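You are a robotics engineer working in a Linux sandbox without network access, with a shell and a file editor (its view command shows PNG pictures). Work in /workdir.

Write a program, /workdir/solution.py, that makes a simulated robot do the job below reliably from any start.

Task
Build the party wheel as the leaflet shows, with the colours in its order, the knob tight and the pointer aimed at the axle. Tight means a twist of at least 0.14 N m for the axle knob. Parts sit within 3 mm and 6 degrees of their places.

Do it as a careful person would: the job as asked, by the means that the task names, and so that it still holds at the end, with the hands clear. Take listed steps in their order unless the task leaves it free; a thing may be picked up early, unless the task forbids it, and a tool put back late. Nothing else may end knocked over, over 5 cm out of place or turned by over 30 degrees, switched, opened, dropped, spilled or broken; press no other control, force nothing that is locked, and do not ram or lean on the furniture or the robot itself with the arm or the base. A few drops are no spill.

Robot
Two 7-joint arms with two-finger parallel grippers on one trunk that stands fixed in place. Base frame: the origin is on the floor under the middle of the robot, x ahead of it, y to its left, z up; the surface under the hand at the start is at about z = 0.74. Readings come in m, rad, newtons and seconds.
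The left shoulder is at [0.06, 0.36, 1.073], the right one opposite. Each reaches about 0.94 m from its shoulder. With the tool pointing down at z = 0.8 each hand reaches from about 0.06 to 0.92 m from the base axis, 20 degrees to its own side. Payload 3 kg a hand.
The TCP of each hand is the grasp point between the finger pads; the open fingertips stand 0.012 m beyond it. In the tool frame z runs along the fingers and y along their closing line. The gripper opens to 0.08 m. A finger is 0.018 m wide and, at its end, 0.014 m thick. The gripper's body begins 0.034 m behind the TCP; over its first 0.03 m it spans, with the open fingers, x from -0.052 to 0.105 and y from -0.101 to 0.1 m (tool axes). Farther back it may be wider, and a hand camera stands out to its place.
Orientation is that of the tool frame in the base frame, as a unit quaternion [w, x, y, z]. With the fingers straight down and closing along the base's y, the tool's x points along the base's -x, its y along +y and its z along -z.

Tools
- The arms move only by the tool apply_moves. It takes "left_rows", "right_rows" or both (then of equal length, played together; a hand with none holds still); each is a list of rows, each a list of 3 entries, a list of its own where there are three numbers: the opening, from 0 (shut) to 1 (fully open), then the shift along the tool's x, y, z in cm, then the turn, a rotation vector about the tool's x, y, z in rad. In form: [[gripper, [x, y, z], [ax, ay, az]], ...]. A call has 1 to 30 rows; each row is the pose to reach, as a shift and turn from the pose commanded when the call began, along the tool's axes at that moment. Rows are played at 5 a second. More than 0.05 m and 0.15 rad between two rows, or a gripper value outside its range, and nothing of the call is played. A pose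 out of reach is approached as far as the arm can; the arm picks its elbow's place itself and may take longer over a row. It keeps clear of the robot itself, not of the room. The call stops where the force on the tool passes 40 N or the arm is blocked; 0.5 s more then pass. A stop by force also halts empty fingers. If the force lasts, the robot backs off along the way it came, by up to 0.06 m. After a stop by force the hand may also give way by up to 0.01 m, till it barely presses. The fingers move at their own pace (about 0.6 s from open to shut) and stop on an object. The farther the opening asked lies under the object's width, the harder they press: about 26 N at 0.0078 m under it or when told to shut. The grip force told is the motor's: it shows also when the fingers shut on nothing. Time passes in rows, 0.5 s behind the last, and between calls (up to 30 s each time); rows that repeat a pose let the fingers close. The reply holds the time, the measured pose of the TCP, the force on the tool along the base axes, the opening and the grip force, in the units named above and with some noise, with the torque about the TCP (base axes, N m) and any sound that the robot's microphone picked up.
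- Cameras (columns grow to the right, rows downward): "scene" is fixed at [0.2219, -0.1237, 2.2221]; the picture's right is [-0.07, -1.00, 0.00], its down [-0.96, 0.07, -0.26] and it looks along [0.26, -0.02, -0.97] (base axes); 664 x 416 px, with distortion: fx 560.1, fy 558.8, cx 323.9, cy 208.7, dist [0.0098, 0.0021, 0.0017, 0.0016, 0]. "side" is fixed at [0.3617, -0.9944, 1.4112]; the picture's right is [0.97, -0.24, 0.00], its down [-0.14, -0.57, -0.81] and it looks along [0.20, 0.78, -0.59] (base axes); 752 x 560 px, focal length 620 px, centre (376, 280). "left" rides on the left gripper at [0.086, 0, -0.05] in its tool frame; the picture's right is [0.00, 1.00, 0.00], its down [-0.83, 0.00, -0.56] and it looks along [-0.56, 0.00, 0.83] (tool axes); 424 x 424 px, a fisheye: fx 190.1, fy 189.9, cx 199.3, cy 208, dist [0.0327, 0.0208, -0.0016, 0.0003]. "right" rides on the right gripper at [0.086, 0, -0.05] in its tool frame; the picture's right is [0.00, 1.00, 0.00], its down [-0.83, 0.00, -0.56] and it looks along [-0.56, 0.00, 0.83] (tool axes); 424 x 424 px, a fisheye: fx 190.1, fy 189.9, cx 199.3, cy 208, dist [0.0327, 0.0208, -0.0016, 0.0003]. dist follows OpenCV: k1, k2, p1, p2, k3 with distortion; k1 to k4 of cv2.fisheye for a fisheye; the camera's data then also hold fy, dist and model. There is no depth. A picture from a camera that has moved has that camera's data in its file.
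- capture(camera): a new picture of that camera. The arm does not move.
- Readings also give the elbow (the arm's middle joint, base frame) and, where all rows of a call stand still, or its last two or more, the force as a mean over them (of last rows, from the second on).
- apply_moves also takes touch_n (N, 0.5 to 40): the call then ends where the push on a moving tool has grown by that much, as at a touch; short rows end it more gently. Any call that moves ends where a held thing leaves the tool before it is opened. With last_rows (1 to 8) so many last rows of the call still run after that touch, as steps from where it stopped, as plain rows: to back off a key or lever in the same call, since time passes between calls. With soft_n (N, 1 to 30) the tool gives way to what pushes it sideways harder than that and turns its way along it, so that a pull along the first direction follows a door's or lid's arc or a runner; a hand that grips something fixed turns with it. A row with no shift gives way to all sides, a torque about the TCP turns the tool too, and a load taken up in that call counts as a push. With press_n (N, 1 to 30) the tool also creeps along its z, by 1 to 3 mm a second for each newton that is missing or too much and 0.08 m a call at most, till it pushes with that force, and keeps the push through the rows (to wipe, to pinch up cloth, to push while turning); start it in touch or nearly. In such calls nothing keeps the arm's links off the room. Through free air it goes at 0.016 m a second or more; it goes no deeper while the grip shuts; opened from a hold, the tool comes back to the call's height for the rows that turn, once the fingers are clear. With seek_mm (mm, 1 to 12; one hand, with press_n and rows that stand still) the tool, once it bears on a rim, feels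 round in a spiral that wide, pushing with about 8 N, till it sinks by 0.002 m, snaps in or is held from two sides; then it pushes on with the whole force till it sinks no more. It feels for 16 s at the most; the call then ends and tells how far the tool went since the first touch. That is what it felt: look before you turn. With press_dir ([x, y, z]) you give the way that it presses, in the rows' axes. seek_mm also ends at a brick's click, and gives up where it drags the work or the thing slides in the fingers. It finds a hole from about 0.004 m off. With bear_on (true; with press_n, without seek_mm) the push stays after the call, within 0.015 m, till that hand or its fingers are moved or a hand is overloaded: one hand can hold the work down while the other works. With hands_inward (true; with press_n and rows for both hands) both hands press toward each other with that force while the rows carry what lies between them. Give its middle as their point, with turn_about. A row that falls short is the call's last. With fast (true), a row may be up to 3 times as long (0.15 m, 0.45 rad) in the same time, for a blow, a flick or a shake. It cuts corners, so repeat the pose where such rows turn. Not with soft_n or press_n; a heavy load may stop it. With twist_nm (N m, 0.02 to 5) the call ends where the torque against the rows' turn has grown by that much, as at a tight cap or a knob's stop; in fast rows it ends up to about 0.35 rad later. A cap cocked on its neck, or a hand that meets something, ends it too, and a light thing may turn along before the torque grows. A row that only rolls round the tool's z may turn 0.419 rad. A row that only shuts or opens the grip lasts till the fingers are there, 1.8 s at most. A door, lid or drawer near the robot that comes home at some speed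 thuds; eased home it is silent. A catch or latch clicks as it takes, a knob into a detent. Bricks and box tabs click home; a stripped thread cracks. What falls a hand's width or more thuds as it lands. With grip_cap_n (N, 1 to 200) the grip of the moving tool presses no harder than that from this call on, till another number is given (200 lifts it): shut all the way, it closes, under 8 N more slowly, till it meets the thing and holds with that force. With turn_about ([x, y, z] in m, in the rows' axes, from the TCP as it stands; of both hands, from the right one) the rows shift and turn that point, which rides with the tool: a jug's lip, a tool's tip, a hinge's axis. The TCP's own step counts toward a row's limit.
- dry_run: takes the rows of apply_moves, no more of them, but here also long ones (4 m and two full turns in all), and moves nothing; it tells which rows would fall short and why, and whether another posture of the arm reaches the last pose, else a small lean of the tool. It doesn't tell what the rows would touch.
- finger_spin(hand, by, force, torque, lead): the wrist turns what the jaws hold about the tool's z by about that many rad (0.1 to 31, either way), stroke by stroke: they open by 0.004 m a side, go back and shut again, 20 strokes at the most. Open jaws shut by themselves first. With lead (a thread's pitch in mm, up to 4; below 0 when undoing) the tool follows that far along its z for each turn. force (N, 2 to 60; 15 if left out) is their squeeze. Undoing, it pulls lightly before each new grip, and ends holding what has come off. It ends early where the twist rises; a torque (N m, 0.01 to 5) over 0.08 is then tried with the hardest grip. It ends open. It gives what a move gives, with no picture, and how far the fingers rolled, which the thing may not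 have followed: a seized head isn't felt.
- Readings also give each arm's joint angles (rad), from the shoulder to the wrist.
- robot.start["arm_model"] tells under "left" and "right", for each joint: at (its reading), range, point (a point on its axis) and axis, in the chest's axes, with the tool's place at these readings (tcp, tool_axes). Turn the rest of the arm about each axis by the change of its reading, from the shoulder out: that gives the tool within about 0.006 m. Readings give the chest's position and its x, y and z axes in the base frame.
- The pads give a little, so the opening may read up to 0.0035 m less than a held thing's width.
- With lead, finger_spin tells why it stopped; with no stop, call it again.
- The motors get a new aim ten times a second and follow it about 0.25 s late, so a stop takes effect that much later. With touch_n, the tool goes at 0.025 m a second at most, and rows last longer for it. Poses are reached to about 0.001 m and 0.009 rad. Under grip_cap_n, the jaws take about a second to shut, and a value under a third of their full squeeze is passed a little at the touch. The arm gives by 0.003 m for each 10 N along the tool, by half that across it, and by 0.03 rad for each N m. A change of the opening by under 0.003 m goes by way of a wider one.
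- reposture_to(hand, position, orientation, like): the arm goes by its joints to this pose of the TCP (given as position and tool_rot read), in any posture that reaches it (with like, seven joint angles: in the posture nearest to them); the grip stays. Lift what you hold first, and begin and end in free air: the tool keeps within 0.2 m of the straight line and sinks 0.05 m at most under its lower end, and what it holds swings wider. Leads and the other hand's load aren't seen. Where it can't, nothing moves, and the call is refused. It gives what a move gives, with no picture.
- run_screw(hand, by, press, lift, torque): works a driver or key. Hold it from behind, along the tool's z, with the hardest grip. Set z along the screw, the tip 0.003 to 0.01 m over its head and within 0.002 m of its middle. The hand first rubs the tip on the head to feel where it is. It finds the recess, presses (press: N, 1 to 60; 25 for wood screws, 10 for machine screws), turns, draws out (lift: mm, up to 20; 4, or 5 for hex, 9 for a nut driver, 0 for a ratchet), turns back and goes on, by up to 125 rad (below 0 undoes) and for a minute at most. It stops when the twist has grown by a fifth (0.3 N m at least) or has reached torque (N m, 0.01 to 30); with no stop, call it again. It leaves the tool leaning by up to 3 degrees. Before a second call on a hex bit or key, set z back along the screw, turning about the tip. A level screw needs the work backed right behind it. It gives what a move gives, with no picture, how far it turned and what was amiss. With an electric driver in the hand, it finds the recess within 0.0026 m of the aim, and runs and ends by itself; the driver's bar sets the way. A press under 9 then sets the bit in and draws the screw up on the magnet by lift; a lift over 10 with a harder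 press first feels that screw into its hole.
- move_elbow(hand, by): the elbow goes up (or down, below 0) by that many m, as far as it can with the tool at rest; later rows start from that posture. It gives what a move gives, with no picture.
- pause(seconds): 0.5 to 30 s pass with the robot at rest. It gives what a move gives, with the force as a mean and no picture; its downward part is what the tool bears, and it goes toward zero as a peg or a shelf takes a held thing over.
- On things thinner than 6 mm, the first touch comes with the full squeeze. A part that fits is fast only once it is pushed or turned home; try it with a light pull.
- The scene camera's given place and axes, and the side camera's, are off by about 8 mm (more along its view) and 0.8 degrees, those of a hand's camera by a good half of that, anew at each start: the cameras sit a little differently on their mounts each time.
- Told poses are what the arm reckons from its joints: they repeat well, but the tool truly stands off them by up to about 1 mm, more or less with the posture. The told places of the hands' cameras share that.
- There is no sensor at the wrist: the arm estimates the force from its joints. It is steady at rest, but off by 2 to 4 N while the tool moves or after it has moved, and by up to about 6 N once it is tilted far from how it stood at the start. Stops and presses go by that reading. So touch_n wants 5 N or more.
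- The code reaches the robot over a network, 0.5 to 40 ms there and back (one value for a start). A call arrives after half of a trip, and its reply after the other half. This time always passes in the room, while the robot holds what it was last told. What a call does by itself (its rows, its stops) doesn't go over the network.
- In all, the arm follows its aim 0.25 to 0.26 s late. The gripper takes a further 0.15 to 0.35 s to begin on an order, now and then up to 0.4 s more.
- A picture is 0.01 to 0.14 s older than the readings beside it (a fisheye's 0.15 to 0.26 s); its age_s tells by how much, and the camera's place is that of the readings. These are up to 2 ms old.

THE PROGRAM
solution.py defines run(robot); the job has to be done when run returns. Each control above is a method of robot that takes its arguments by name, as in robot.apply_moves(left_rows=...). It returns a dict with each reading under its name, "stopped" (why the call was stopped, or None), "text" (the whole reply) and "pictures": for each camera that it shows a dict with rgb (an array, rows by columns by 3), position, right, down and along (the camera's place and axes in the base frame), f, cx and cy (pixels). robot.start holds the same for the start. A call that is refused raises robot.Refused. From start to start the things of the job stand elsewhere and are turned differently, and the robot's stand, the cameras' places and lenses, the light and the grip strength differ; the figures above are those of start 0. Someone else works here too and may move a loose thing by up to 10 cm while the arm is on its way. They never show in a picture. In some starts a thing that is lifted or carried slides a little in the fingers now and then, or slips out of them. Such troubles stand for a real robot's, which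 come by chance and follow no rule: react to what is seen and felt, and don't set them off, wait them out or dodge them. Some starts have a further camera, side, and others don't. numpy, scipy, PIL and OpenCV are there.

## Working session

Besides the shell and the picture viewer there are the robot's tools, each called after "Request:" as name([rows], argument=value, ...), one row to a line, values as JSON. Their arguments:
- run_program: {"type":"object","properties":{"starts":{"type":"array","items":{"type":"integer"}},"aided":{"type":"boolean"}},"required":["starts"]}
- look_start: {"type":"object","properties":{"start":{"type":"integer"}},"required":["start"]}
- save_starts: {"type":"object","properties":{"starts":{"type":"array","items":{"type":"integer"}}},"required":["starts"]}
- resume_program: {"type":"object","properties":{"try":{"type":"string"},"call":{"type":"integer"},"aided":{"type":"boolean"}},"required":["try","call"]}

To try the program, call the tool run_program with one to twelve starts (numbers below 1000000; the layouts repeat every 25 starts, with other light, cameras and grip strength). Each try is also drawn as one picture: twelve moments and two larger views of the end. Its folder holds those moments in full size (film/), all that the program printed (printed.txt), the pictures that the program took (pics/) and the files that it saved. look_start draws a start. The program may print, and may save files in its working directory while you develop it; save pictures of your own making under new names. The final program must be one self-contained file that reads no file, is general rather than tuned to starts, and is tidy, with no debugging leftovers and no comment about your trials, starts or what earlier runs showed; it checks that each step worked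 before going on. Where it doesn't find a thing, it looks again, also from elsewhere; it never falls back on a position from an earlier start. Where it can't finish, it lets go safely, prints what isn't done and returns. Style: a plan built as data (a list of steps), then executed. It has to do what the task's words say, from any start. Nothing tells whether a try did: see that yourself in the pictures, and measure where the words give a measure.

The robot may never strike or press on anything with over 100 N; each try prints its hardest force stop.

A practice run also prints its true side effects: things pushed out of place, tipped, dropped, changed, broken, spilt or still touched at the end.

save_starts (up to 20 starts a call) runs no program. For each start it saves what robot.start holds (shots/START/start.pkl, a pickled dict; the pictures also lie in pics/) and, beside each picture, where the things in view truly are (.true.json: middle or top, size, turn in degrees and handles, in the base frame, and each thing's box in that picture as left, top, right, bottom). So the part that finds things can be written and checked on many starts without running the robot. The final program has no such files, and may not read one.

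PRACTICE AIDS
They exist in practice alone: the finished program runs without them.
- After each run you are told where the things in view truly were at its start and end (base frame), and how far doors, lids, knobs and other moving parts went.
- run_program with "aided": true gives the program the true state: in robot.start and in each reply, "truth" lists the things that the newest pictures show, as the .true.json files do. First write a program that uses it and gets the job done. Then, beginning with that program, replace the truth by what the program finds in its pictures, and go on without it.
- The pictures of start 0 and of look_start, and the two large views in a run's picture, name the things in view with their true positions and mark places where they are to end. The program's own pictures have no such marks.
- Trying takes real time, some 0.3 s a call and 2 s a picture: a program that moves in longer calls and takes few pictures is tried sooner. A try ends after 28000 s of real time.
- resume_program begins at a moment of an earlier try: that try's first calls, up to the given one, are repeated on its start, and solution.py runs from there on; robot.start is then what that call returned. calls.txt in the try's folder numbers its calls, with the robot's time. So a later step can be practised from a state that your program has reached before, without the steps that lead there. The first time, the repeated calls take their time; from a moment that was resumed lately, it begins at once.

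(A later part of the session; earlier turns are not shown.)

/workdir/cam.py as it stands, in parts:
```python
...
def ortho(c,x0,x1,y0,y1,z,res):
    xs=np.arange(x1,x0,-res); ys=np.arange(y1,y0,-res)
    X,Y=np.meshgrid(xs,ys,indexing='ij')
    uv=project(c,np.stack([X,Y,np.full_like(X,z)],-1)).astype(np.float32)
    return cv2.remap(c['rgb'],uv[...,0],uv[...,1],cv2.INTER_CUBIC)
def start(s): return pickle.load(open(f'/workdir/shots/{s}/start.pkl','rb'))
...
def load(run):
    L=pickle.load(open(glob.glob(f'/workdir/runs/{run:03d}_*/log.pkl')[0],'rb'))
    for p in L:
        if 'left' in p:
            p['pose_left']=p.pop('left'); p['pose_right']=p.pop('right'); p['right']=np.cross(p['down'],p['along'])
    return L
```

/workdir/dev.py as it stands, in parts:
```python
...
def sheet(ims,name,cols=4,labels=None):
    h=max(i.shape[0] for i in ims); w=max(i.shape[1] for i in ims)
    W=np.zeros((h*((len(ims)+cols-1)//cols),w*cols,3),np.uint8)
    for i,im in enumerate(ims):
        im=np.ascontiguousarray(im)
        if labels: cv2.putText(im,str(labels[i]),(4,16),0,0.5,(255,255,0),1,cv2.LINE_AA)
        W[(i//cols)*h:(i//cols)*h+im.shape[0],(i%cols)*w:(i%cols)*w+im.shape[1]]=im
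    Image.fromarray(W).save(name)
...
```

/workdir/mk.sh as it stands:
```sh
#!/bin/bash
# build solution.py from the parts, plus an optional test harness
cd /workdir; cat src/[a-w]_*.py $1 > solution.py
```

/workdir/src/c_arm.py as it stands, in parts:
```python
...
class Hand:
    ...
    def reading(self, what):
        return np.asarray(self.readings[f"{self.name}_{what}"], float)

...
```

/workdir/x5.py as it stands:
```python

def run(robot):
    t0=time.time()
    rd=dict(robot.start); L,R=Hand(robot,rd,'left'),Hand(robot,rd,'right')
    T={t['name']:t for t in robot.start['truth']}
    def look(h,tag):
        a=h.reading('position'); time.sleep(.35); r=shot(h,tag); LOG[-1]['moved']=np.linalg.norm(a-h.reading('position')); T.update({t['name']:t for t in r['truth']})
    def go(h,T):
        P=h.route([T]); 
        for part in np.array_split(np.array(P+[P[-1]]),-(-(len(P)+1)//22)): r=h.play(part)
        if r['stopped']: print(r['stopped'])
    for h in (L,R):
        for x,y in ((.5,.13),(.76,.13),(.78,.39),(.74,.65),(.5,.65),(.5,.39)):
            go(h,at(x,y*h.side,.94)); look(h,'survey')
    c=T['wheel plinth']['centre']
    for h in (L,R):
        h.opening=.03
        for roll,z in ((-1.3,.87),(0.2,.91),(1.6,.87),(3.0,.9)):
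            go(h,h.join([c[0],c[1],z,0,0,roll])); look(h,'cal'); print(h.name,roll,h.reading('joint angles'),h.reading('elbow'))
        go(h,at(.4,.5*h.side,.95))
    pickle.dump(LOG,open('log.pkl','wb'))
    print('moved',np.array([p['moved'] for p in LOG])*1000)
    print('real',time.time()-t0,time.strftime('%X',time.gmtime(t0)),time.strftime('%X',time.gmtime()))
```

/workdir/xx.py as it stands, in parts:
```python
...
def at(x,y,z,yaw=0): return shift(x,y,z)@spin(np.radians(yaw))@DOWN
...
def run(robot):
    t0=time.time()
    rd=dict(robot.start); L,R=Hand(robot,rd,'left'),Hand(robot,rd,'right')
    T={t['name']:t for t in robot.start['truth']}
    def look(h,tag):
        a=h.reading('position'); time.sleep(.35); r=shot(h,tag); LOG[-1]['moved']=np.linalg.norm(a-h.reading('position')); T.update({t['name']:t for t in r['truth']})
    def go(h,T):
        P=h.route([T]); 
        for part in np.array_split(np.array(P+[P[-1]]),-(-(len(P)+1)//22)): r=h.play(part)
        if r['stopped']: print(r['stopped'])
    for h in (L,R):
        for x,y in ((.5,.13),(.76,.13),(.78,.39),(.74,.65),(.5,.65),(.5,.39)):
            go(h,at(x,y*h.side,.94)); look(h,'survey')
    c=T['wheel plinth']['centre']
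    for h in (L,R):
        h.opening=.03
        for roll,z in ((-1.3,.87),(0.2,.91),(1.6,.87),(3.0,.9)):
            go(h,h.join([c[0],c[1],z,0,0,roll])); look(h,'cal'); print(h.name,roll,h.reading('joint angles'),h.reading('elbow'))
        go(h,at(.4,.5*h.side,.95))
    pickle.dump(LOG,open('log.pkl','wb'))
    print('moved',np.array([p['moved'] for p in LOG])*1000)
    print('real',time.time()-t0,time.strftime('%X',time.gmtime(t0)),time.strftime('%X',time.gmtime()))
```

Request:
run_program(starts=[100,101,102,103], aided=true)

```text
start 100: the program ran to its end; ended at 72 s after 44 calls; force stops 0; side effects: none; picture: runs/014_start100/film.png
truly, at the start (base frame, m): wheel plinth middle [0.504, -0.078, 0.78], turned 2.0 degrees; bearing ring middle [0.726, -0.015, 0.745], turned -25.0 degrees; wheel disc middle [0.53, 0.151, 0.758], turned 98.0 degrees; red wedge middle [0.386, -0.292, 0.751], turned -142.0 degrees; wheel peg middle [0.669, -0.045, 0.756], turned 71.0 degrees; yellow wedge middle [0.502, -0.261, 0.751], turned 13.0 degrees; wheel peg middle [0.777, 0.122, 0.746], turned 20.0 degrees; blue wedge middle [0.53, -0.361, 0.751], turned -94.0 degrees; wheel peg middle [0.818, 0.191, 0.756], turned 115.0 degrees; orange wedge middle [0.746, -0.493, 0.751], turned 80.0 degrees; wheel peg middle [0.863, 0.29, 0.756], turned 59.0 degrees; green wedge middle [0.694, -0.235, 0.751], turned 68.0 degrees; wheel peg middle [0.784, -0.065, 0.756], turned 156.0 degrees; purple wedge middle [0.575, -0.566, 0.751], turned -77.0 degrees; wheel peg middle [0.812, 0.241, 0.756], turned 81.0 degrees; hub washer middle [0.803, -0.074, 0.744], turned -10.0 degrees
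truly, at the end (base frame, m): wheel plinth middle [0.504, -0.078, 0.78], turned 2.0 degrees; bearing ring middle [0.726, -0.015, 0.745], turned -25.0 degrees; wheel disc middle [0.53, 0.151, 0.758], turned 98.0 degrees; red wedge middle [0.386, -0.292, 0.751], turned -142.0 degrees; wheel peg middle [0.669, -0.045, 0.756], turned 71.0 degrees; yellow wedge middle [0.502, -0.261, 0.751], turned 13.0 degrees; wheel peg middle [0.777, 0.122, 0.746], turned 20.0 degrees; blue wedge middle [0.53, -0.361, 0.751], turned -94.0 degrees; wheel peg middle [0.818, 0.191, 0.756], turned 115.0 degrees; orange wedge middle [0.746, -0.493, 0.751], turned 80.0 degrees; wheel peg middle [0.863, 0.29, 0.756], turned 59.0 degrees; green wedge middle [0.694, -0.235, 0.751], turned 68.0 degrees; wheel peg middle [0.784, -0.065, 0.756], turned 156.0 degrees; purple wedge middle [0.575, -0.566, 0.751], turned -77.0 degrees; wheel peg middle [0.812, 0.241, 0.756], turned 81.0 degrees; hub washer middle [0.803, -0.074, 0.744], turned -10.0 degrees
left -1.3 [ 0.401  0.529  0.396  1.927 -0.284  0.747  1.484] [0.255 0.243 1.307]
left 0.2 [ 0.138  0.532  0.695  1.915 -0.445  0.85   0.084] [0.2659 0.278  1.3129]
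left 1.6 [-0.01   0.716  0.866  1.894 -0.719  0.869 -1.15 ] [0.3079 0.3001 1.2761]
left 3.0 [-0.185  0.829  1.11   1.874 -0.881  1.028 -2.471] [0.3268 0.3352 1.259 ]
right -1.3 [ 0.106  0.297  0.445  2.302 -0.234  0.586  1.464] [ 0.2189 -0.307   1.3528]
right 0.2 [-0.131  0.232  0.689  2.3   -0.243  0.672 -0.024] [ 0.2    -0.3252  1.3661]
right 1.6 [-0.316  0.414  0.859  2.285 -0.532  0.649 -1.236] [ 0.2472 -0.355   1.3408]
right 3.0 [-0.621  0.534  1.187  2.264 -0.716  0.798 -2.508] [ 0.2571 -0.407   1.329 ]
moved [0. 0. 0. 0. 0. 0. 0. 0. 0. 0. 0. 0. 0. 0. 0. 0. 0. 0. 0. 0.]
real 107.50525665283203 09:44:01 09:45:49

start 101: the program ran to its end; ended at 68 s after 44 calls; force stops 2, the hardest at 49 N; side effects: none; picture: runs/014_start101/film.png
truly, at the start (base frame, m): wheel plinth middle [0.436, -0.175, 0.78], turned 146.0 degrees; bearing ring middle [0.75, -0.082, 0.745], turned 53.0 degrees; wheel disc middle [0.498, 0.118, 0.758], turned 66.0 degrees; red wedge middle [0.651, -0.4, 0.751], turned 167.0 degrees; wheel peg middle [0.839, -0.119, 0.756], turned 179.0 degrees; yellow wedge middle [0.481, -0.408, 0.751], turned -104.0 degrees; wheel peg middle [0.703, 0.236, 0.756], turned -32.0 degrees; blue wedge middle [0.711, -0.498, 0.751], turned 19.0 degrees; wheel peg middle [0.857, 0.191, 0.756], turned 114.0 degrees; orange wedge middle [0.556, -0.537, 0.751], turned 69.0 degrees; wheel peg middle [0.635, -0.188, 0.756], turned -130.0 degrees; green wedge middle [0.687, -0.603, 0.751], turned 174.0 degrees; wheel peg middle [0.738, -0.214, 0.756], turned 16.0 degrees; purple wedge middle [0.657, -0.724, 0.751], turned 115.0 degrees; wheel peg middle [0.702, 0.161, 0.756], turned 83.0 degrees; hub washer middle [0.798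, -0.211, 0.744], turned 62.0 degrees
truly, at the end (base frame, m): wheel plinth middle [0.436, -0.175, 0.78], turned 146.0 degrees; bearing ring middle [0.75, -0.082, 0.745], turned 53.0 degrees; wheel disc middle [0.498, 0.118, 0.758], turned 66.0 degrees; red wedge middle [0.651, -0.4, 0.751], turned 167.0 degrees; wheel peg middle [0.839, -0.119, 0.756], turned 179.0 degrees; yellow wedge middle [0.481, -0.408, 0.751], turned -104.0 degrees; wheel peg middle [0.703, 0.236, 0.756], turned -32.0 degrees; blue wedge middle [0.711, -0.498, 0.751], turned 19.0 degrees; wheel peg middle [0.857, 0.191, 0.756], turned 114.0 degrees; orange wedge middle [0.556, -0.537, 0.751], turned 69.0 degrees; wheel peg middle [0.635, -0.188, 0.756], turned -130.0 degrees; green wedge middle [0.687, -0.603, 0.751], turned 174.0 degrees; wheel peg middle [0.738, -0.214, 0.756], turned 16.0 degrees; purple wedge middle [0.657, -0.724, 0.751], turned 115.0 degrees; wheel peg middle [0.702, 0.161, 0.756], turned 83.0 degrees; hub washer middle [0.798, -0.211, 0.744], turned 62.0 degrees
stopped in row 6 (left hand): the force on the tool passed its limit at 49 N (the readings are from after the stop); the commanded pose is now the measured one
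stopped in row 2 (left hand): the force on the tool passed its limit at 40 N (the readings are from after the stop); the commanded pose is now the measured one
left -1.3 [ 0.661  0.597  0.328  1.799 -0.26   0.787  1.461] [0.235  0.1901 1.2911]
left 0.2 [ 0.401  0.604  0.632  1.777 -0.443  0.909  0.073] [0.2559 0.2242 1.2951]
left 1.6 [ 0.258  0.766  0.806  1.766 -0.682  0.915 -1.192] [0.2959 0.2358 1.2608]
left 3.0 [ 0.096  0.862  1.045  1.745 -0.853  1.061 -2.513] [0.319  0.263  1.2471]
right -1.3 [-0.052  0.026  0.504  2.669 -0.035  0.452  1.328] [ 0.1427 -0.3239  1.3869]
right 0.2 [ 0.023 -0.101  0.443  2.662  0.093  0.574 -0.272] [ 0.101  -0.3241  1.3951]
right 1.6 [ 0.063  0.028  0.391  2.667 -0.031  0.449 -1.576] [ 0.1431 -0.3231  1.3871]
right 3.0 [ 0.105 -0.07   0.361  2.663  0.042  0.545 -3.026] [ 0.1121 -0.325   1.3941]
moved [0. 0. 0. 0. 0. 0. 0. 0. 0. 0. 0. 0. 0. 0. 0. 0. 0. 0. 0. 0.]
real 101.96719217300415 09:44:04 09:45:46

start 102: the program ran to its end; ended at 67 s after 44 calls; force stops 0; side effects: none; picture: runs/014_start102/film.png
truly, at the start (base frame, m): wheel plinth middle [0.576, 0.048, 0.78], turned -67.0 degrees; bearing ring middle [0.785, 0.212, 0.745], turned -133.0 degrees; wheel disc middle [0.564, 0.411, 0.758], turned -108.0 degrees; red wedge middle [0.38, -0.07, 0.751], turned -110.0 degrees; wheel peg middle [0.664, 0.212, 0.756], turned 159.0 degrees; yellow wedge middle [0.45, -0.182, 0.751], turned -46.0 degrees; wheel peg middle [0.732, 0.324, 0.756], turned -32.0 degrees; blue wedge middle [0.725, -0.219, 0.751], turned -10.0 degrees; wheel peg middle [0.424, 0.163, 0.756], turned -163.0 degrees; orange wedge middle [0.474, -0.413, 0.751], turned 20.0 degrees; wheel peg middle [0.868, 0.353, 0.756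], turned -33.0 degrees; green wedge middle [0.634, -0.317, 0.751], turned 9.0 degrees; wheel peg middle [0.732, 0.156, 0.756], turned 136.0 degrees; purple wedge middle [0.607, -0.19, 0.751], turned -1.0 degrees; wheel peg middle [0.855, 0.425, 0.756], turned -118.0 degrees; hub washer middle [0.795, 0.119, 0.744], turned 136.0 degrees
truly, at the end (base frame, m): wheel plinth middle [0.576, 0.048, 0.78], turned -67.0 degrees; bearing ring middle [0.785, 0.212, 0.745], turned -133.0 degrees; wheel disc middle [0.564, 0.411, 0.758], turned -108.0 degrees; red wedge middle [0.38, -0.07, 0.751], turned -110.0 degrees; wheel peg middle [0.664, 0.212, 0.756], turned 159.0 degrees; yellow wedge middle [0.45, -0.182, 0.751], turned -46.0 degrees; wheel peg middle [0.732, 0.324, 0.756], turned -32.0 degrees; blue wedge middle [0.725, -0.219, 0.751], turned -10.0 degrees; wheel peg middle [0.424, 0.163, 0.756], turned -163.0 degrees; orange wedge middle [0.474, -0.413, 0.751], turned 20.0 degrees; wheel peg middle [0.868, 0.353, 0.756], turned -33.0 degrees; green wedge middle [0.634, -0.317, 0.751], turned 9.0 degrees; wheel peg middle [0.732, 0.156, 0.756], turned 136.0 degrees; purple wedge middle [0.607, -0.19, 0.751], turned -1.0 degrees; wheel peg middle [0.855, 0.425, 0.756], turned -118.0 degrees; hub washer middle [0.795, 0.119, 0.744], turned 136.0 degrees
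left -1.3 [ 0.201  0.471  0.351  2.014 -0.243  0.695  1.461] [0.263  0.2901 1.319 ]
left 0.2 [-0.072  0.459  0.649  1.995 -0.382  0.815  0.052] [0.262  0.3242 1.3271]
left 1.6 [-0.244  0.634  0.833  1.988 -0.653  0.812 -1.18 ] [0.3001 0.357  1.2949]
left 3.0 [-0.449  0.75   1.096  1.963 -0.826  0.965 -2.487] [0.3109 0.3989 1.2789]
right -1.3 [ 0.466  0.586  0.223  1.785 -0.171  0.784  1.408] [ 0.268  -0.235   1.2921]
right 0.2 [ 0.232  0.572  0.494  1.77  -0.337  0.888  0.   ] [ 0.2771 -0.2687  1.2989]
right 1.6 [ 0.052  0.726  0.707  1.756 -0.59   0.887 -1.244] [ 0.314  -0.2931  1.2681]
right 3.0 [-0.131  0.808  0.958  1.735 -0.768  1.019 -2.557] [ 0.328  -0.3269  1.2571]
moved [0. 0. 0. 0. 0. 0. 0. 0. 0. 0. 0. 0. 0. 0. 0. 0. 0. 0. 0. 0.]
real 102.81772756576538 09:44:03 09:45:45

start 103: the program ran to its end; ended at 68 s after 44 calls; force stops 0; side effects: none; picture: runs/014_start103/film.png
truly, at the start (base frame, m): wheel plinth middle [0.56, -0.113, 0.78], turned 78.0 degrees; bearing ring middle [0.917, 0.169, 0.745], turned -170.0 degrees; wheel disc middle [0.572, 0.151, 0.758], turned 1.0 degrees; red wedge middle [0.598, -0.32, 0.751], turned 140.0 degrees; wheel peg middle [0.684, 0.284, 0.756], turned -39.0 degrees; yellow wedge middle [0.485, -0.482, 0.751], turned -117.0 degrees; wheel peg middle [0.52, 0.312, 0.756], turned -61.0 degrees; blue wedge middle [0.704, -0.518, 0.751], turned -83.0 degrees; wheel peg middle [0.704, -0.036, 0.756], turned 83.0 degrees; orange wedge middle [0.38, -0.21, 0.751], turned 90.0 degrees; wheel peg middle [0.682, 0.011, 0.756], turned -44.0 degrees; green wedge middle [0.865, -0.52, 0.751], turned 144.0 degrees; wheel peg middle [0.712, 0.023, 0.756], turned -83.0 degrees; purple wedge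 middle [0.675, -0.661, 0.751], turned -156.0 degrees; wheel peg middle [0.702, 0.12, 0.756], turned 86.0 degrees; hub washer middle [0.806, -0.12, 0.744], turned 87.0 degrees
truly, at the end (base frame, m): wheel plinth middle [0.56, -0.113, 0.78], turned 78.0 degrees; bearing ring middle [0.917, 0.169, 0.745], turned -170.0 degrees; wheel disc middle [0.572, 0.151, 0.758], turned 1.0 degrees; red wedge middle [0.598, -0.32, 0.751], turned 140.0 degrees; wheel peg middle [0.684, 0.284, 0.756], turned -39.0 degrees; yellow wedge middle [0.485, -0.482, 0.751], turned -117.0 degrees; wheel peg middle [0.52, 0.312, 0.756], turned -61.0 degrees; blue wedge middle [0.704, -0.518, 0.751], turned -83.0 degrees; wheel peg middle [0.704, -0.036, 0.756], turned 83.0 degrees; orange wedge middle [0.38, -0.21, 0.751], turned 90.0 degrees; wheel peg middle [0.682, 0.011, 0.756], turned -44.0 degrees; green wedge middle [0.865, -0.52, 0.751], turned 144.0 degrees; wheel peg middle [0.712, 0.023, 0.756], turned -83.0 degrees; purple wedge middle [0.675, -0.661, 0.751], turned -156.0 degrees; wheel peg middle [0.702, 0.12, 0.756], turned 86.0 degrees; hub washer middle [0.806, -0.12, 0.744], turned 87.0 degrees
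left -1.3 [ 0.461  0.702  0.351  1.627 -0.302  0.869  1.478] [0.283  0.217  1.2641]
left 0.2 [ 0.236  0.714  0.642  1.607 -0.49   0.988  0.077] [0.298  0.252  1.2689]
left 1.6 [ 0.099  0.88   0.826  1.595 -0.733  1.004 -1.204] [0.3319 0.2718 1.231 ]
left 3.0 [-0.031  0.953  1.04   1.59  -0.888  1.127 -2.531] [0.3439 0.2981 1.222 ]
right -1.3 [ 0.096  0.36   0.358  2.194 -0.22   0.623  1.452] [ 0.2401 -0.313   1.3419]
right 0.2 [-0.15   0.312  0.614  2.182 -0.271  0.719 -0.014] [ 0.227  -0.337   1.3529]
right 1.6 [-0.346  0.485  0.801  2.166 -0.545  0.703 -1.232] [ 0.267  -0.3709  1.326 ]
right 3.0 [-0.614  0.59   1.105  2.147 -0.723  0.846 -2.517] [ 0.271  -0.4191  1.315 ]
moved [0. 0. 0. 0. 0. 0. 0. 0. 0. 0. 0. 0. 0. 0. 0. 0. 0. 0. 0. 0.]
real 103.61031746864319 09:43:59 09:45:43
```

```bash
cd /workdir; ls -la --time-style=full-iso runs/01[4-7]*/log.pkl; tail -n 12 runs/014*/printed.txt
```

```text
-rw-r--r-- 1 agent agent 10845576 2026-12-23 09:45:49.168606768 +0000 runs/014_start100/log.pkl
-rw-r--r-- 1 agent agent 10845576 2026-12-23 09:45:46.212606901 +0000 runs/014_start101/log.pkl
-rw-r--r-- 1 agent agent 10845576 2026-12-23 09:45:45.844606918 +0000 runs/014_start102/log.pkl
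-rw-r--r-- 1 agent agent 10845576 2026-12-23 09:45:43.344607030 +0000 runs/014_start103/log.pkl
==> runs/014_start100/printed.txt <==
left -1.3 [ 0.401  0.529  0.396  1.927 -0.284  0.747  1.484] [0.255 0.243 1.307]
left 0.2 [ 0.138  0.532  0.695  1.915 -0.445  0.85   0.084] [0.2659 0.278  1.3129]
left 1.6 [-0.01   0.716  0.866  1.894 -0.719  0.869 -1.15 ] [0.3079 0.3001 1.2761]
left 3.0 [-0.185  0.829  1.11   1.874 -0.881  1.028 -2.471] [0.3268 0.3352 1.259 ]
right -1.3 [ 0.106  0.297  0.445  2.302 -0.234  0.586  1.464] [ 0.2189 -0.307   1.3528]
right 0.2 [-0.131  0.232  0.689  2.3   -0.243  0.672 -0.024] [ 0.2    -0.3252  1.3661]
right 1.6 [-0.316  0.414  0.859  2.285 -0.532  0.649 -1.236] [ 0.2472 -0.355   1.3408]
right 3.0 [-0.621  0.534  1.187  2.264 -0.716  0.798 -2.508] [ 0.2571 -0.407   1.329 ]
moved [0. 0. 0. 0. 0. 0. 0. 0. 0. 0. 0. 0. 0. 0. 0. 0. 0. 0. 0. 0.]
real 107.50525665283203 09:44:01 09:45:49

==> runs/014_start101/printed.txt <==
stopped in row 6 (left hand): the force on the tool passed its limit at 49 N (the readings are from after the stop); the commanded pose is now the measured one
stopped in row 2 (left hand): the force on the tool passed its limit at 40 N (the readings are from after the stop); the commanded pose is now the measured one
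left -1.3 [ 0.661  0.597  0.328  1.799 -0.26   0.787  1.461] [0.235  0.1901 1.2911]
left 0.2 [ 0.401  0.604  0.632  1.777 -0.443  0.909  0.073] [0.2559 0.2242 1.2951]
left 1.6 [ 0.258  0.766  0.806  1.766 -0.682  0.915 -1.192] [0.2959 0.2358 1.2608]
left 3.0 [ 0.096  0.862  1.045  1.745 -0.853  1.061 -2.513] [0.319  0.263  1.2471]
right -1.3 [-0.052  0.026  0.504  2.669 -0.035  0.452  1.328] [ 0.1427 -0.3239  1.3869]
right 0.2 [ 0.023 -0.101  0.443  2.662  0.093  0.574 -0.272] [ 0.101  -0.3241  1.3951]
right 1.6 [ 0.063  0.028  0.391  2.667 -0.031  0.449 -1.576] [ 0.1431 -0.3231  1.3871]
right 3.0 [ 0.105 -0.07   0.361  2.663  0.042  0.545 -3.026] [ 0.1121 -0.325   1.3941]
moved [0. 0. 0. 0. 0. 0. 0. 0. 0. 0. 0. 0. 0. 0. 0. 0. 0. 0. 0. 0.]
real 101.96719217300415 09:44:04 09:45:46

==> runs/014_start102/printed.txt <==
left -1.3 [ 0.201  0.471  0.351  2.014 -0.243  0.695  1.461] [0.263  0.2901 1.319 ]
left 0.2 [-0.072  0.459  0.649  1.995 -0.382  0.815  0.052] [0.262  0.3242 1.3271]
left 1.6 [-0.244  0.634  0.833  1.988 -0.653  0.812 -1.18 ] [0.3001 0.357  1.2949]
left 3.0 [-0.449  0.75   1.096  1.963 -0.826  0.965 -2.487] [0.3109 0.3989 1.2789]
right -1.3 [ 0.466  0.586  0.223  1.785 -0.171  0.784  1.408] [ 0.268  -0.235   1.2921]
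right 0.2 [ 0.232  0.572  0.494  1.77  -0.337  0.888  0.   ] [ 0.2771 -0.2687  1.2989]
right 1.6 [ 0.052  0.726  0.707  1.756 -0.59   0.887 -1.244] [ 0.314  -0.2931  1.2681]
right 3.0 [-0.131  0.808  0.958  1.735 -0.768  1.019 -2.557] [ 0.328  -0.3269  1.2571]
moved [0. 0. 0. 0. 0. 0. 0. 0. 0. 0. 0. 0. 0. 0. 0. 0. 0. 0. 0. 0.]
real 102.81772756576538 09:44:03 09:45:45

==> runs/014_start103/printed.txt <==
left -1.3 [ 0.461  0.702  0.351  1.627 -0.302  0.869  1.478] [0.283  0.217  1.2641]
left 0.2 [ 0.236  0.714  0.642  1.607 -0.49   0.988  0.077] [0.298  0.252  1.2689]
left 1.6 [ 0.099  0.88   0.826  1.595 -0.733  1.004 -1.204] [0.3319 0.2718 1.231 ]
left 3.0 [-0.031  0.953  1.04   1.59  -0.888  1.127 -2.531] [0.3439 0.2981 1.222 ]
right -1.3 [ 0.096  0.36   0.358  2.194 -0.22   0.623  1.452] [ 0.2401 -0.313   1.3419]
right 0.2 [-0.15   0.312  0.614  2.182 -0.271  0.719 -0.014] [ 0.227  -0.337   1.3529]
right 1.6 [-0.346  0.485  0.801  2.166 -0.545  0.703 -1.232] [ 0.267  -0.3709  1.326 ]
right 3.0 [-0.614  0.59   1.105  2.147 -0.723  0.846 -2.517] [ 0.271  -0.4191  1.315 ]
moved [0. 0. 0. 0. 0. 0. 0. 0. 0. 0. 0. 0. 0. 0. 0. 0. 0. 0. 0. 0.]
real 103.61031746864319 09:43:59 09:45:43
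```

```bash
cd /workdir && python -c "
from dev import *
for s in range(25):
    S=start(s); print(s,S['left_position'],S['right_position'],S['left_tool_rot'],S['right_tool_rot'],S['chest position'], 'side' in S['pictures'])
L=pickle.load(open('runs/014_start101/log.pkl','rb'))
for p in L[:3]: print(p['tool'][:3,3])
"; head -5 runs/014_start101/calls.txt; ls runs/014_start101/film
```

```text
0 [0.5989, 0.2137, 1.0482] [0.4735, -0.2008, 1.0172] [0.0, 0.0, 1.0, 0.0] [-0.001, 0.0, 1.0, 0.0] [-0.0, -0.0001, 1.0729] True
1 [0.6307, 0.1711, 1.0718] [0.4517, -0.3335, 1.084] [0.0, 0.0, 1.0, 0.0] [-0.001, 0.0, 1.0, 0.0] [0.0001, -0.0, 1.073] True
2 [0.5776, 0.285, 1.0931] [0.6549, -0.1893, 1.1045] [-0.001, 0.0, 1.0, 0.0] [0.0, -0.001, 1.0, 0.0] [0.0, 0.0, 1.0728] True
3 [0.5154, 0.157, 1.0699] [0.5094, -0.1958, 1.0206] [0.0, 0.0, 1.0, 0.0] [0.001, 0.0, 1.0, -0.001] [-0.0, 0.0, 1.0729] True
4 [0.5673, 0.2725, 1.0097] [0.6038, -0.2595, 1.0722] [0.0, 0.0, 1.0, 0.0] [0.0, 0.0, 1.0, 0.0] [-0.0001, -0.0002, 1.0731] True
5 [0.5896, 0.2308, 1.0553] [0.4764, -0.205, 1.0453] [0.0, 0.0, 1.0, 0.0] [0.0, -0.001, 1.0, 0.0] [-0.0001, 0.0002, 1.0731] True
6 [0.5697, 0.1011, 1.0128] [0.4661, -0.2223, 1.0434] [0.0, -0.001, 1.0, 0.0] [0.0, -0.001, 1.0, 0.0] [-0.0001, 0.0, 1.0731] True
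7 [0.6555, 0.1762, 1.0] [0.5692, -0.3152, 1.0782] [0.0, 0.0, 1.0, 0.0] [0.001, 0.001, 1.0, 0.001] [0.0001, -0.0, 1.0731] True
8 [0.5231, 0.1772, 1.0882] [0.4969, -0.3171, 1.0746] [0.001, -0.001, 1.0, 0.0] [0.0, -0.001, 1.0, 0.0] [-0.0, -0.0, 1.0729] True
9 [0.5277, 0.2774, 1.0742] [0.6629, -0.211, 1.0595] [0.0, 0.0, 1.0, 0.0] [0.0, 0.0, 1.0, 0.0] [0.0002, 0.0002, 1.0731] True
10 [0.475, 0.2343, 1.0886] [0.5004, -0.1811, 1.0384] [-0.001, 0.0, 1.0, 0.0] [0.0, 0.0, 1.0, 0.0] [-0.0, 0.0, 1.0731] True
11 [0.4855, 0.1689, 1.0692] [0.6284, -0.2877, 1.0484] [0.0, 0.0, 1.0, 0.001] [0.0, 0.0, 1.0, 0.0] [-0.0, 0.0, 1.0731] True
12 [0.5705, 0.3482, 1.0658] [0.6066, -0.1632, 1.0432] [0.0, 0.0, 1.0, 0.0] [0.001, 0.0, 1.0, -0.001] [0.0, -0.0, 1.073] True
13 [0.6233, 0.2669, 1.0425] [0.6123, -0.2349, 1.1041] [0.0, -0.001, 1.0, 0.0] [0.0, -0.001, 1.0, 0.0] [-0.0002, -0.0002, 1.073] True
14 [0.4784, 0.3126, 1.0607] [0.4918, -0.1595, 1.0324] [0.0, 0.0, 1.0, 0.0] [0.0, -0.001, 1.0, 0.0] [-0.0, -0.0001, 1.0731] True
15 [0.4574, 0.3038, 1.09] [0.5538, -0.1629, 1.0433] [0.001, 0.0, 1.0, 0.0] [0.0, 0.0, 1.0, 0.0] [-0.0, -0.0001, 1.0729] True
16 [0.5577, 0.1317, 1.0028] [0.6199, -0.3096, 1.1034] [-0.001, -0.001, 1.0, 0.0] [0.0, -0.001, 1.0, 0.0] [0.0, -0.0, 1.073] True
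17 [0.582, 0.1843, 1.0827] [0.5293, -0.2242, 1.0841] [0.0, 0.0, 1.0, 0.0] [0.001, 0.0, 1.0, 0.0] [-0.0, -0.0001, 1.0728] True
18 [0.5673, 0.1803, 1.0564] [0.453, -0.2831, 1.0387] [0.0, 0.0, 1.0, 0.0] [0.0, -0.001, 1.0, 0.0] [0.0001, -0.0001, 1.073] True
19 [0.5141, 0.1751, 1.0422] [0.5632, -0.3836, 1.022] [-0.001, 0.004, 1.0, 0.002] [0.0, -0.001, 1.0, 0.0] [0.0, 0.0002, 1.0731] True
20 [0.6786, 0.164, 1.018] [0.4776, -0.2717, 1.0154] [0.001, 0.0, 1.0, 0.0] [0.0, -0.001, 1.0, 0.0] [-0.0001, 0.0001, 1.073] True
21 [0.5277, 0.2124, 1.0203] [0.498, -0.153, 1.061] [0.0, 0.0, 1.0, 0.0] [0.0, 0.0, 1.0, 0.0] [-0.0002, -0.0001, 1.073] True
22 [0.6467, 0.2522, 1.0617] [0.5011, -0.2376, 1.0659] [0.0, -0.001, 1.0, 0.0] [0.0, 0.0, 1.0, 0.0] [-0.0, 0.0, 1.0729] True
23 [0.48, 0.0685, 1.0339] [0.5083, -0.2897, 1.0636] [0.0, 0.0, 1.0, 0.0] [0.0, -0.001, 1.0, 0.0] [-0.0, -0.0, 1.073] True
24 [0.5149, 0.1839, 1.0526] [0.4942, -0.2572, 1.01] [0.0, 0.0, 1.0, 0.0] [-0.001, 0.001, 1.0, 0.001] [0.0001, 0.0002, 1.0729] True
[0.5  0.13 0.94]
[0.76  0.131 0.94 ]
[0.78 0.39 0.94]
1 1.4 s apply_moves
2 1.8 s capture
3 3.7 s apply_moves
4 4.1 s capture
5 6.2 s apply_moves
00_0s.png
01_6s.png
02_12s.png
03_17s.png
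04_23s.png
05_31s.png
06_38s.png
07_45s.png
08_51s.png
09_58s.png
10_65s.png
11_68s.png
```

View /workdir/runs/014_start101/film.png

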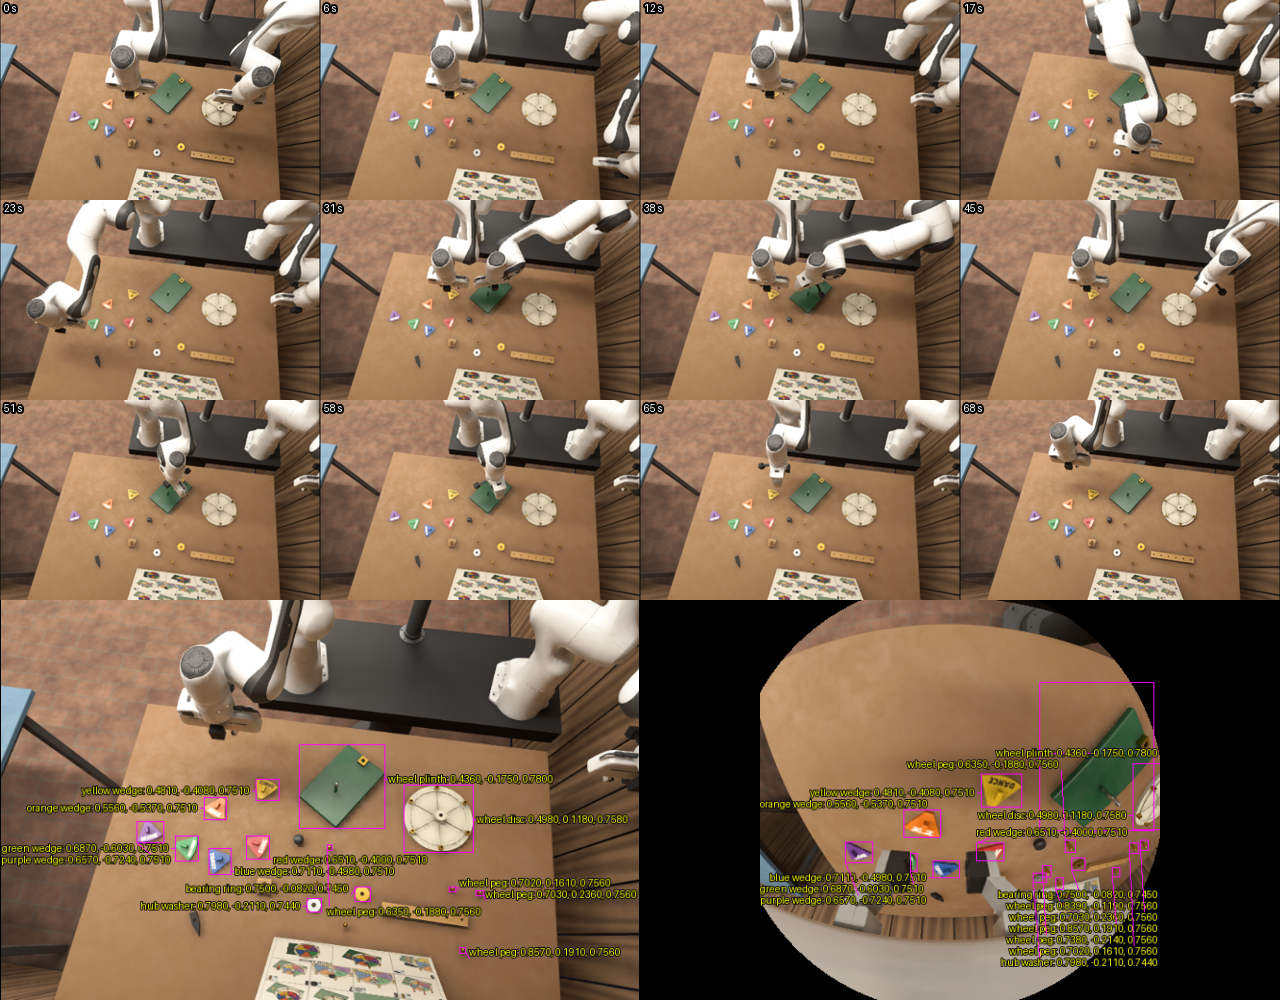

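```bash
cd /workdir && python -c "
from dev import *
L=pickle.load(open('runs/014_start101/log.pkl','rb'))
for p in L[:6]: print(p['tool'][:3,3])
from cam import ortho
ims=[]
for s in range(25):
    c=start(s)['pictures']['scene']; im=ortho(c,0.1,1.35,-1.1,1.0,0.74,0.005).copy()
    for y in (.5,.6,.7,-.7,-.8,-.9): cv2.line(im,(int((1.0-y)/.005),0),(int((1.0-y)/.005),250),(0,255,255),1)
    ims.append(im)
sheet(ims,'v/a.png',5,list(range(25)))
"
```

```text
[0.5  0.13 0.94]
[0.76  0.131 0.94 ]
[0.78 0.39 0.94]
[0.752 0.569 0.941]
[0.73  0.569 0.941]
[0.499 0.392 0.941]
```

View /workdir/v/a.png

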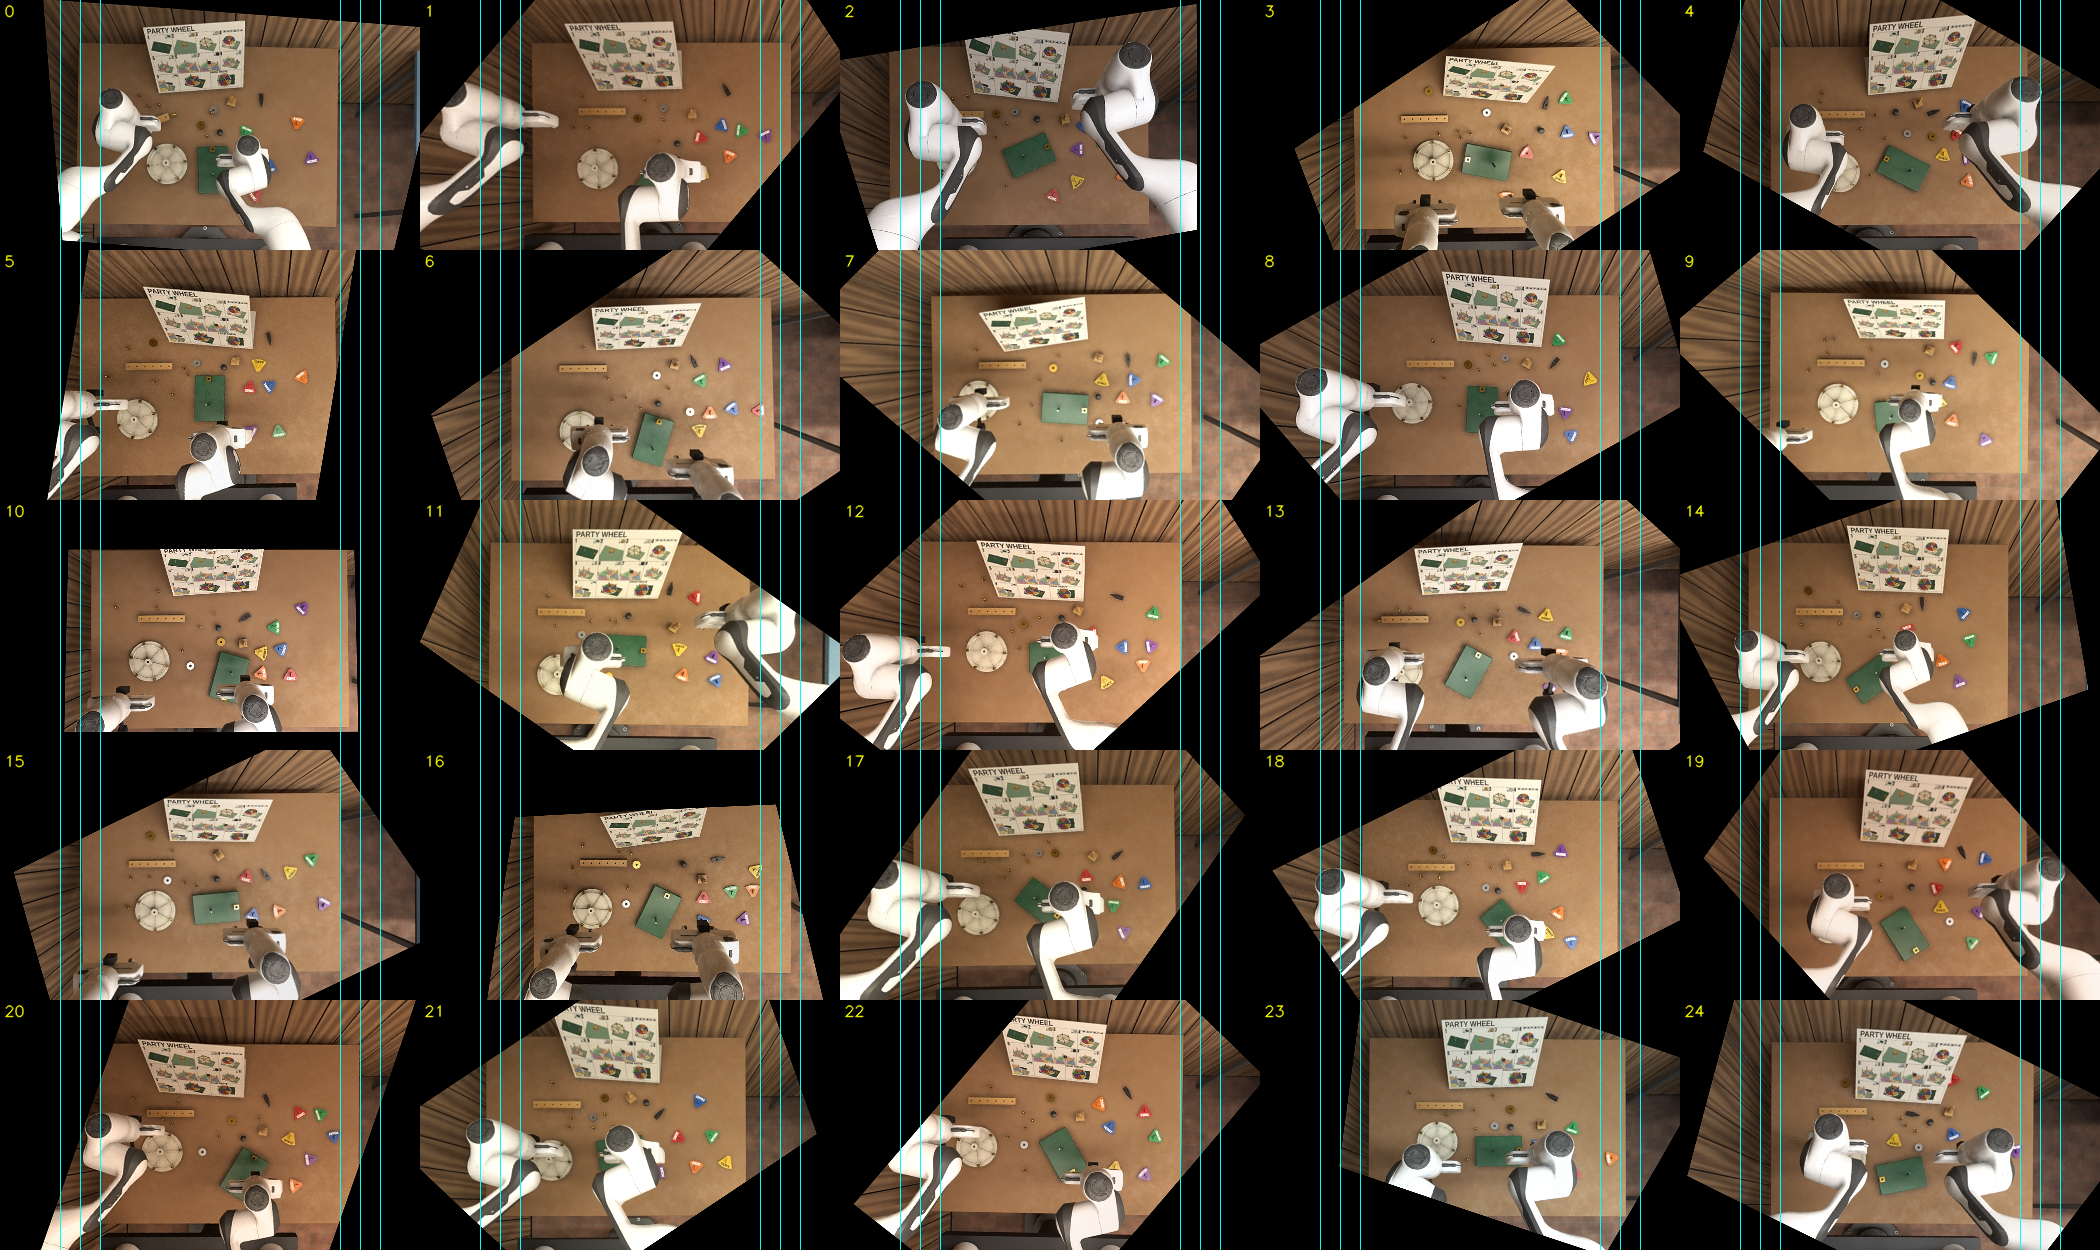

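```bash
cd /workdir && python - <<'EOF'
s=open('x5.py').read()
s=s.replace("for x,y in ((.5,.13),(.76,.13),(.78,.39),(.74,.65),(.5,.65),(.5,.39)):","for x,y in ((.5,.13),(.76,.13),(.78,.38),(.74,.63),(.5,.63),(.5,.38)):\n            if h is L and y>.5: continue")
s=s.replace("; print(h.name,roll,h.reading('joint angles'),h.reading('elbow'))","").replace("at(.4,.5*h.side,.95)","at(.4,.42*h.side,.95)")
s=s[:s.index("    print('moved'")]+"    print(round(time.time()-t0),time.strftime('%X',time.gmtime(t0)))\n"
open('x5.py','w').write(s)
EOF
cat xh.py x5.py > xx.py && ./mk.sh xx.py
```

```text
(no output)
```

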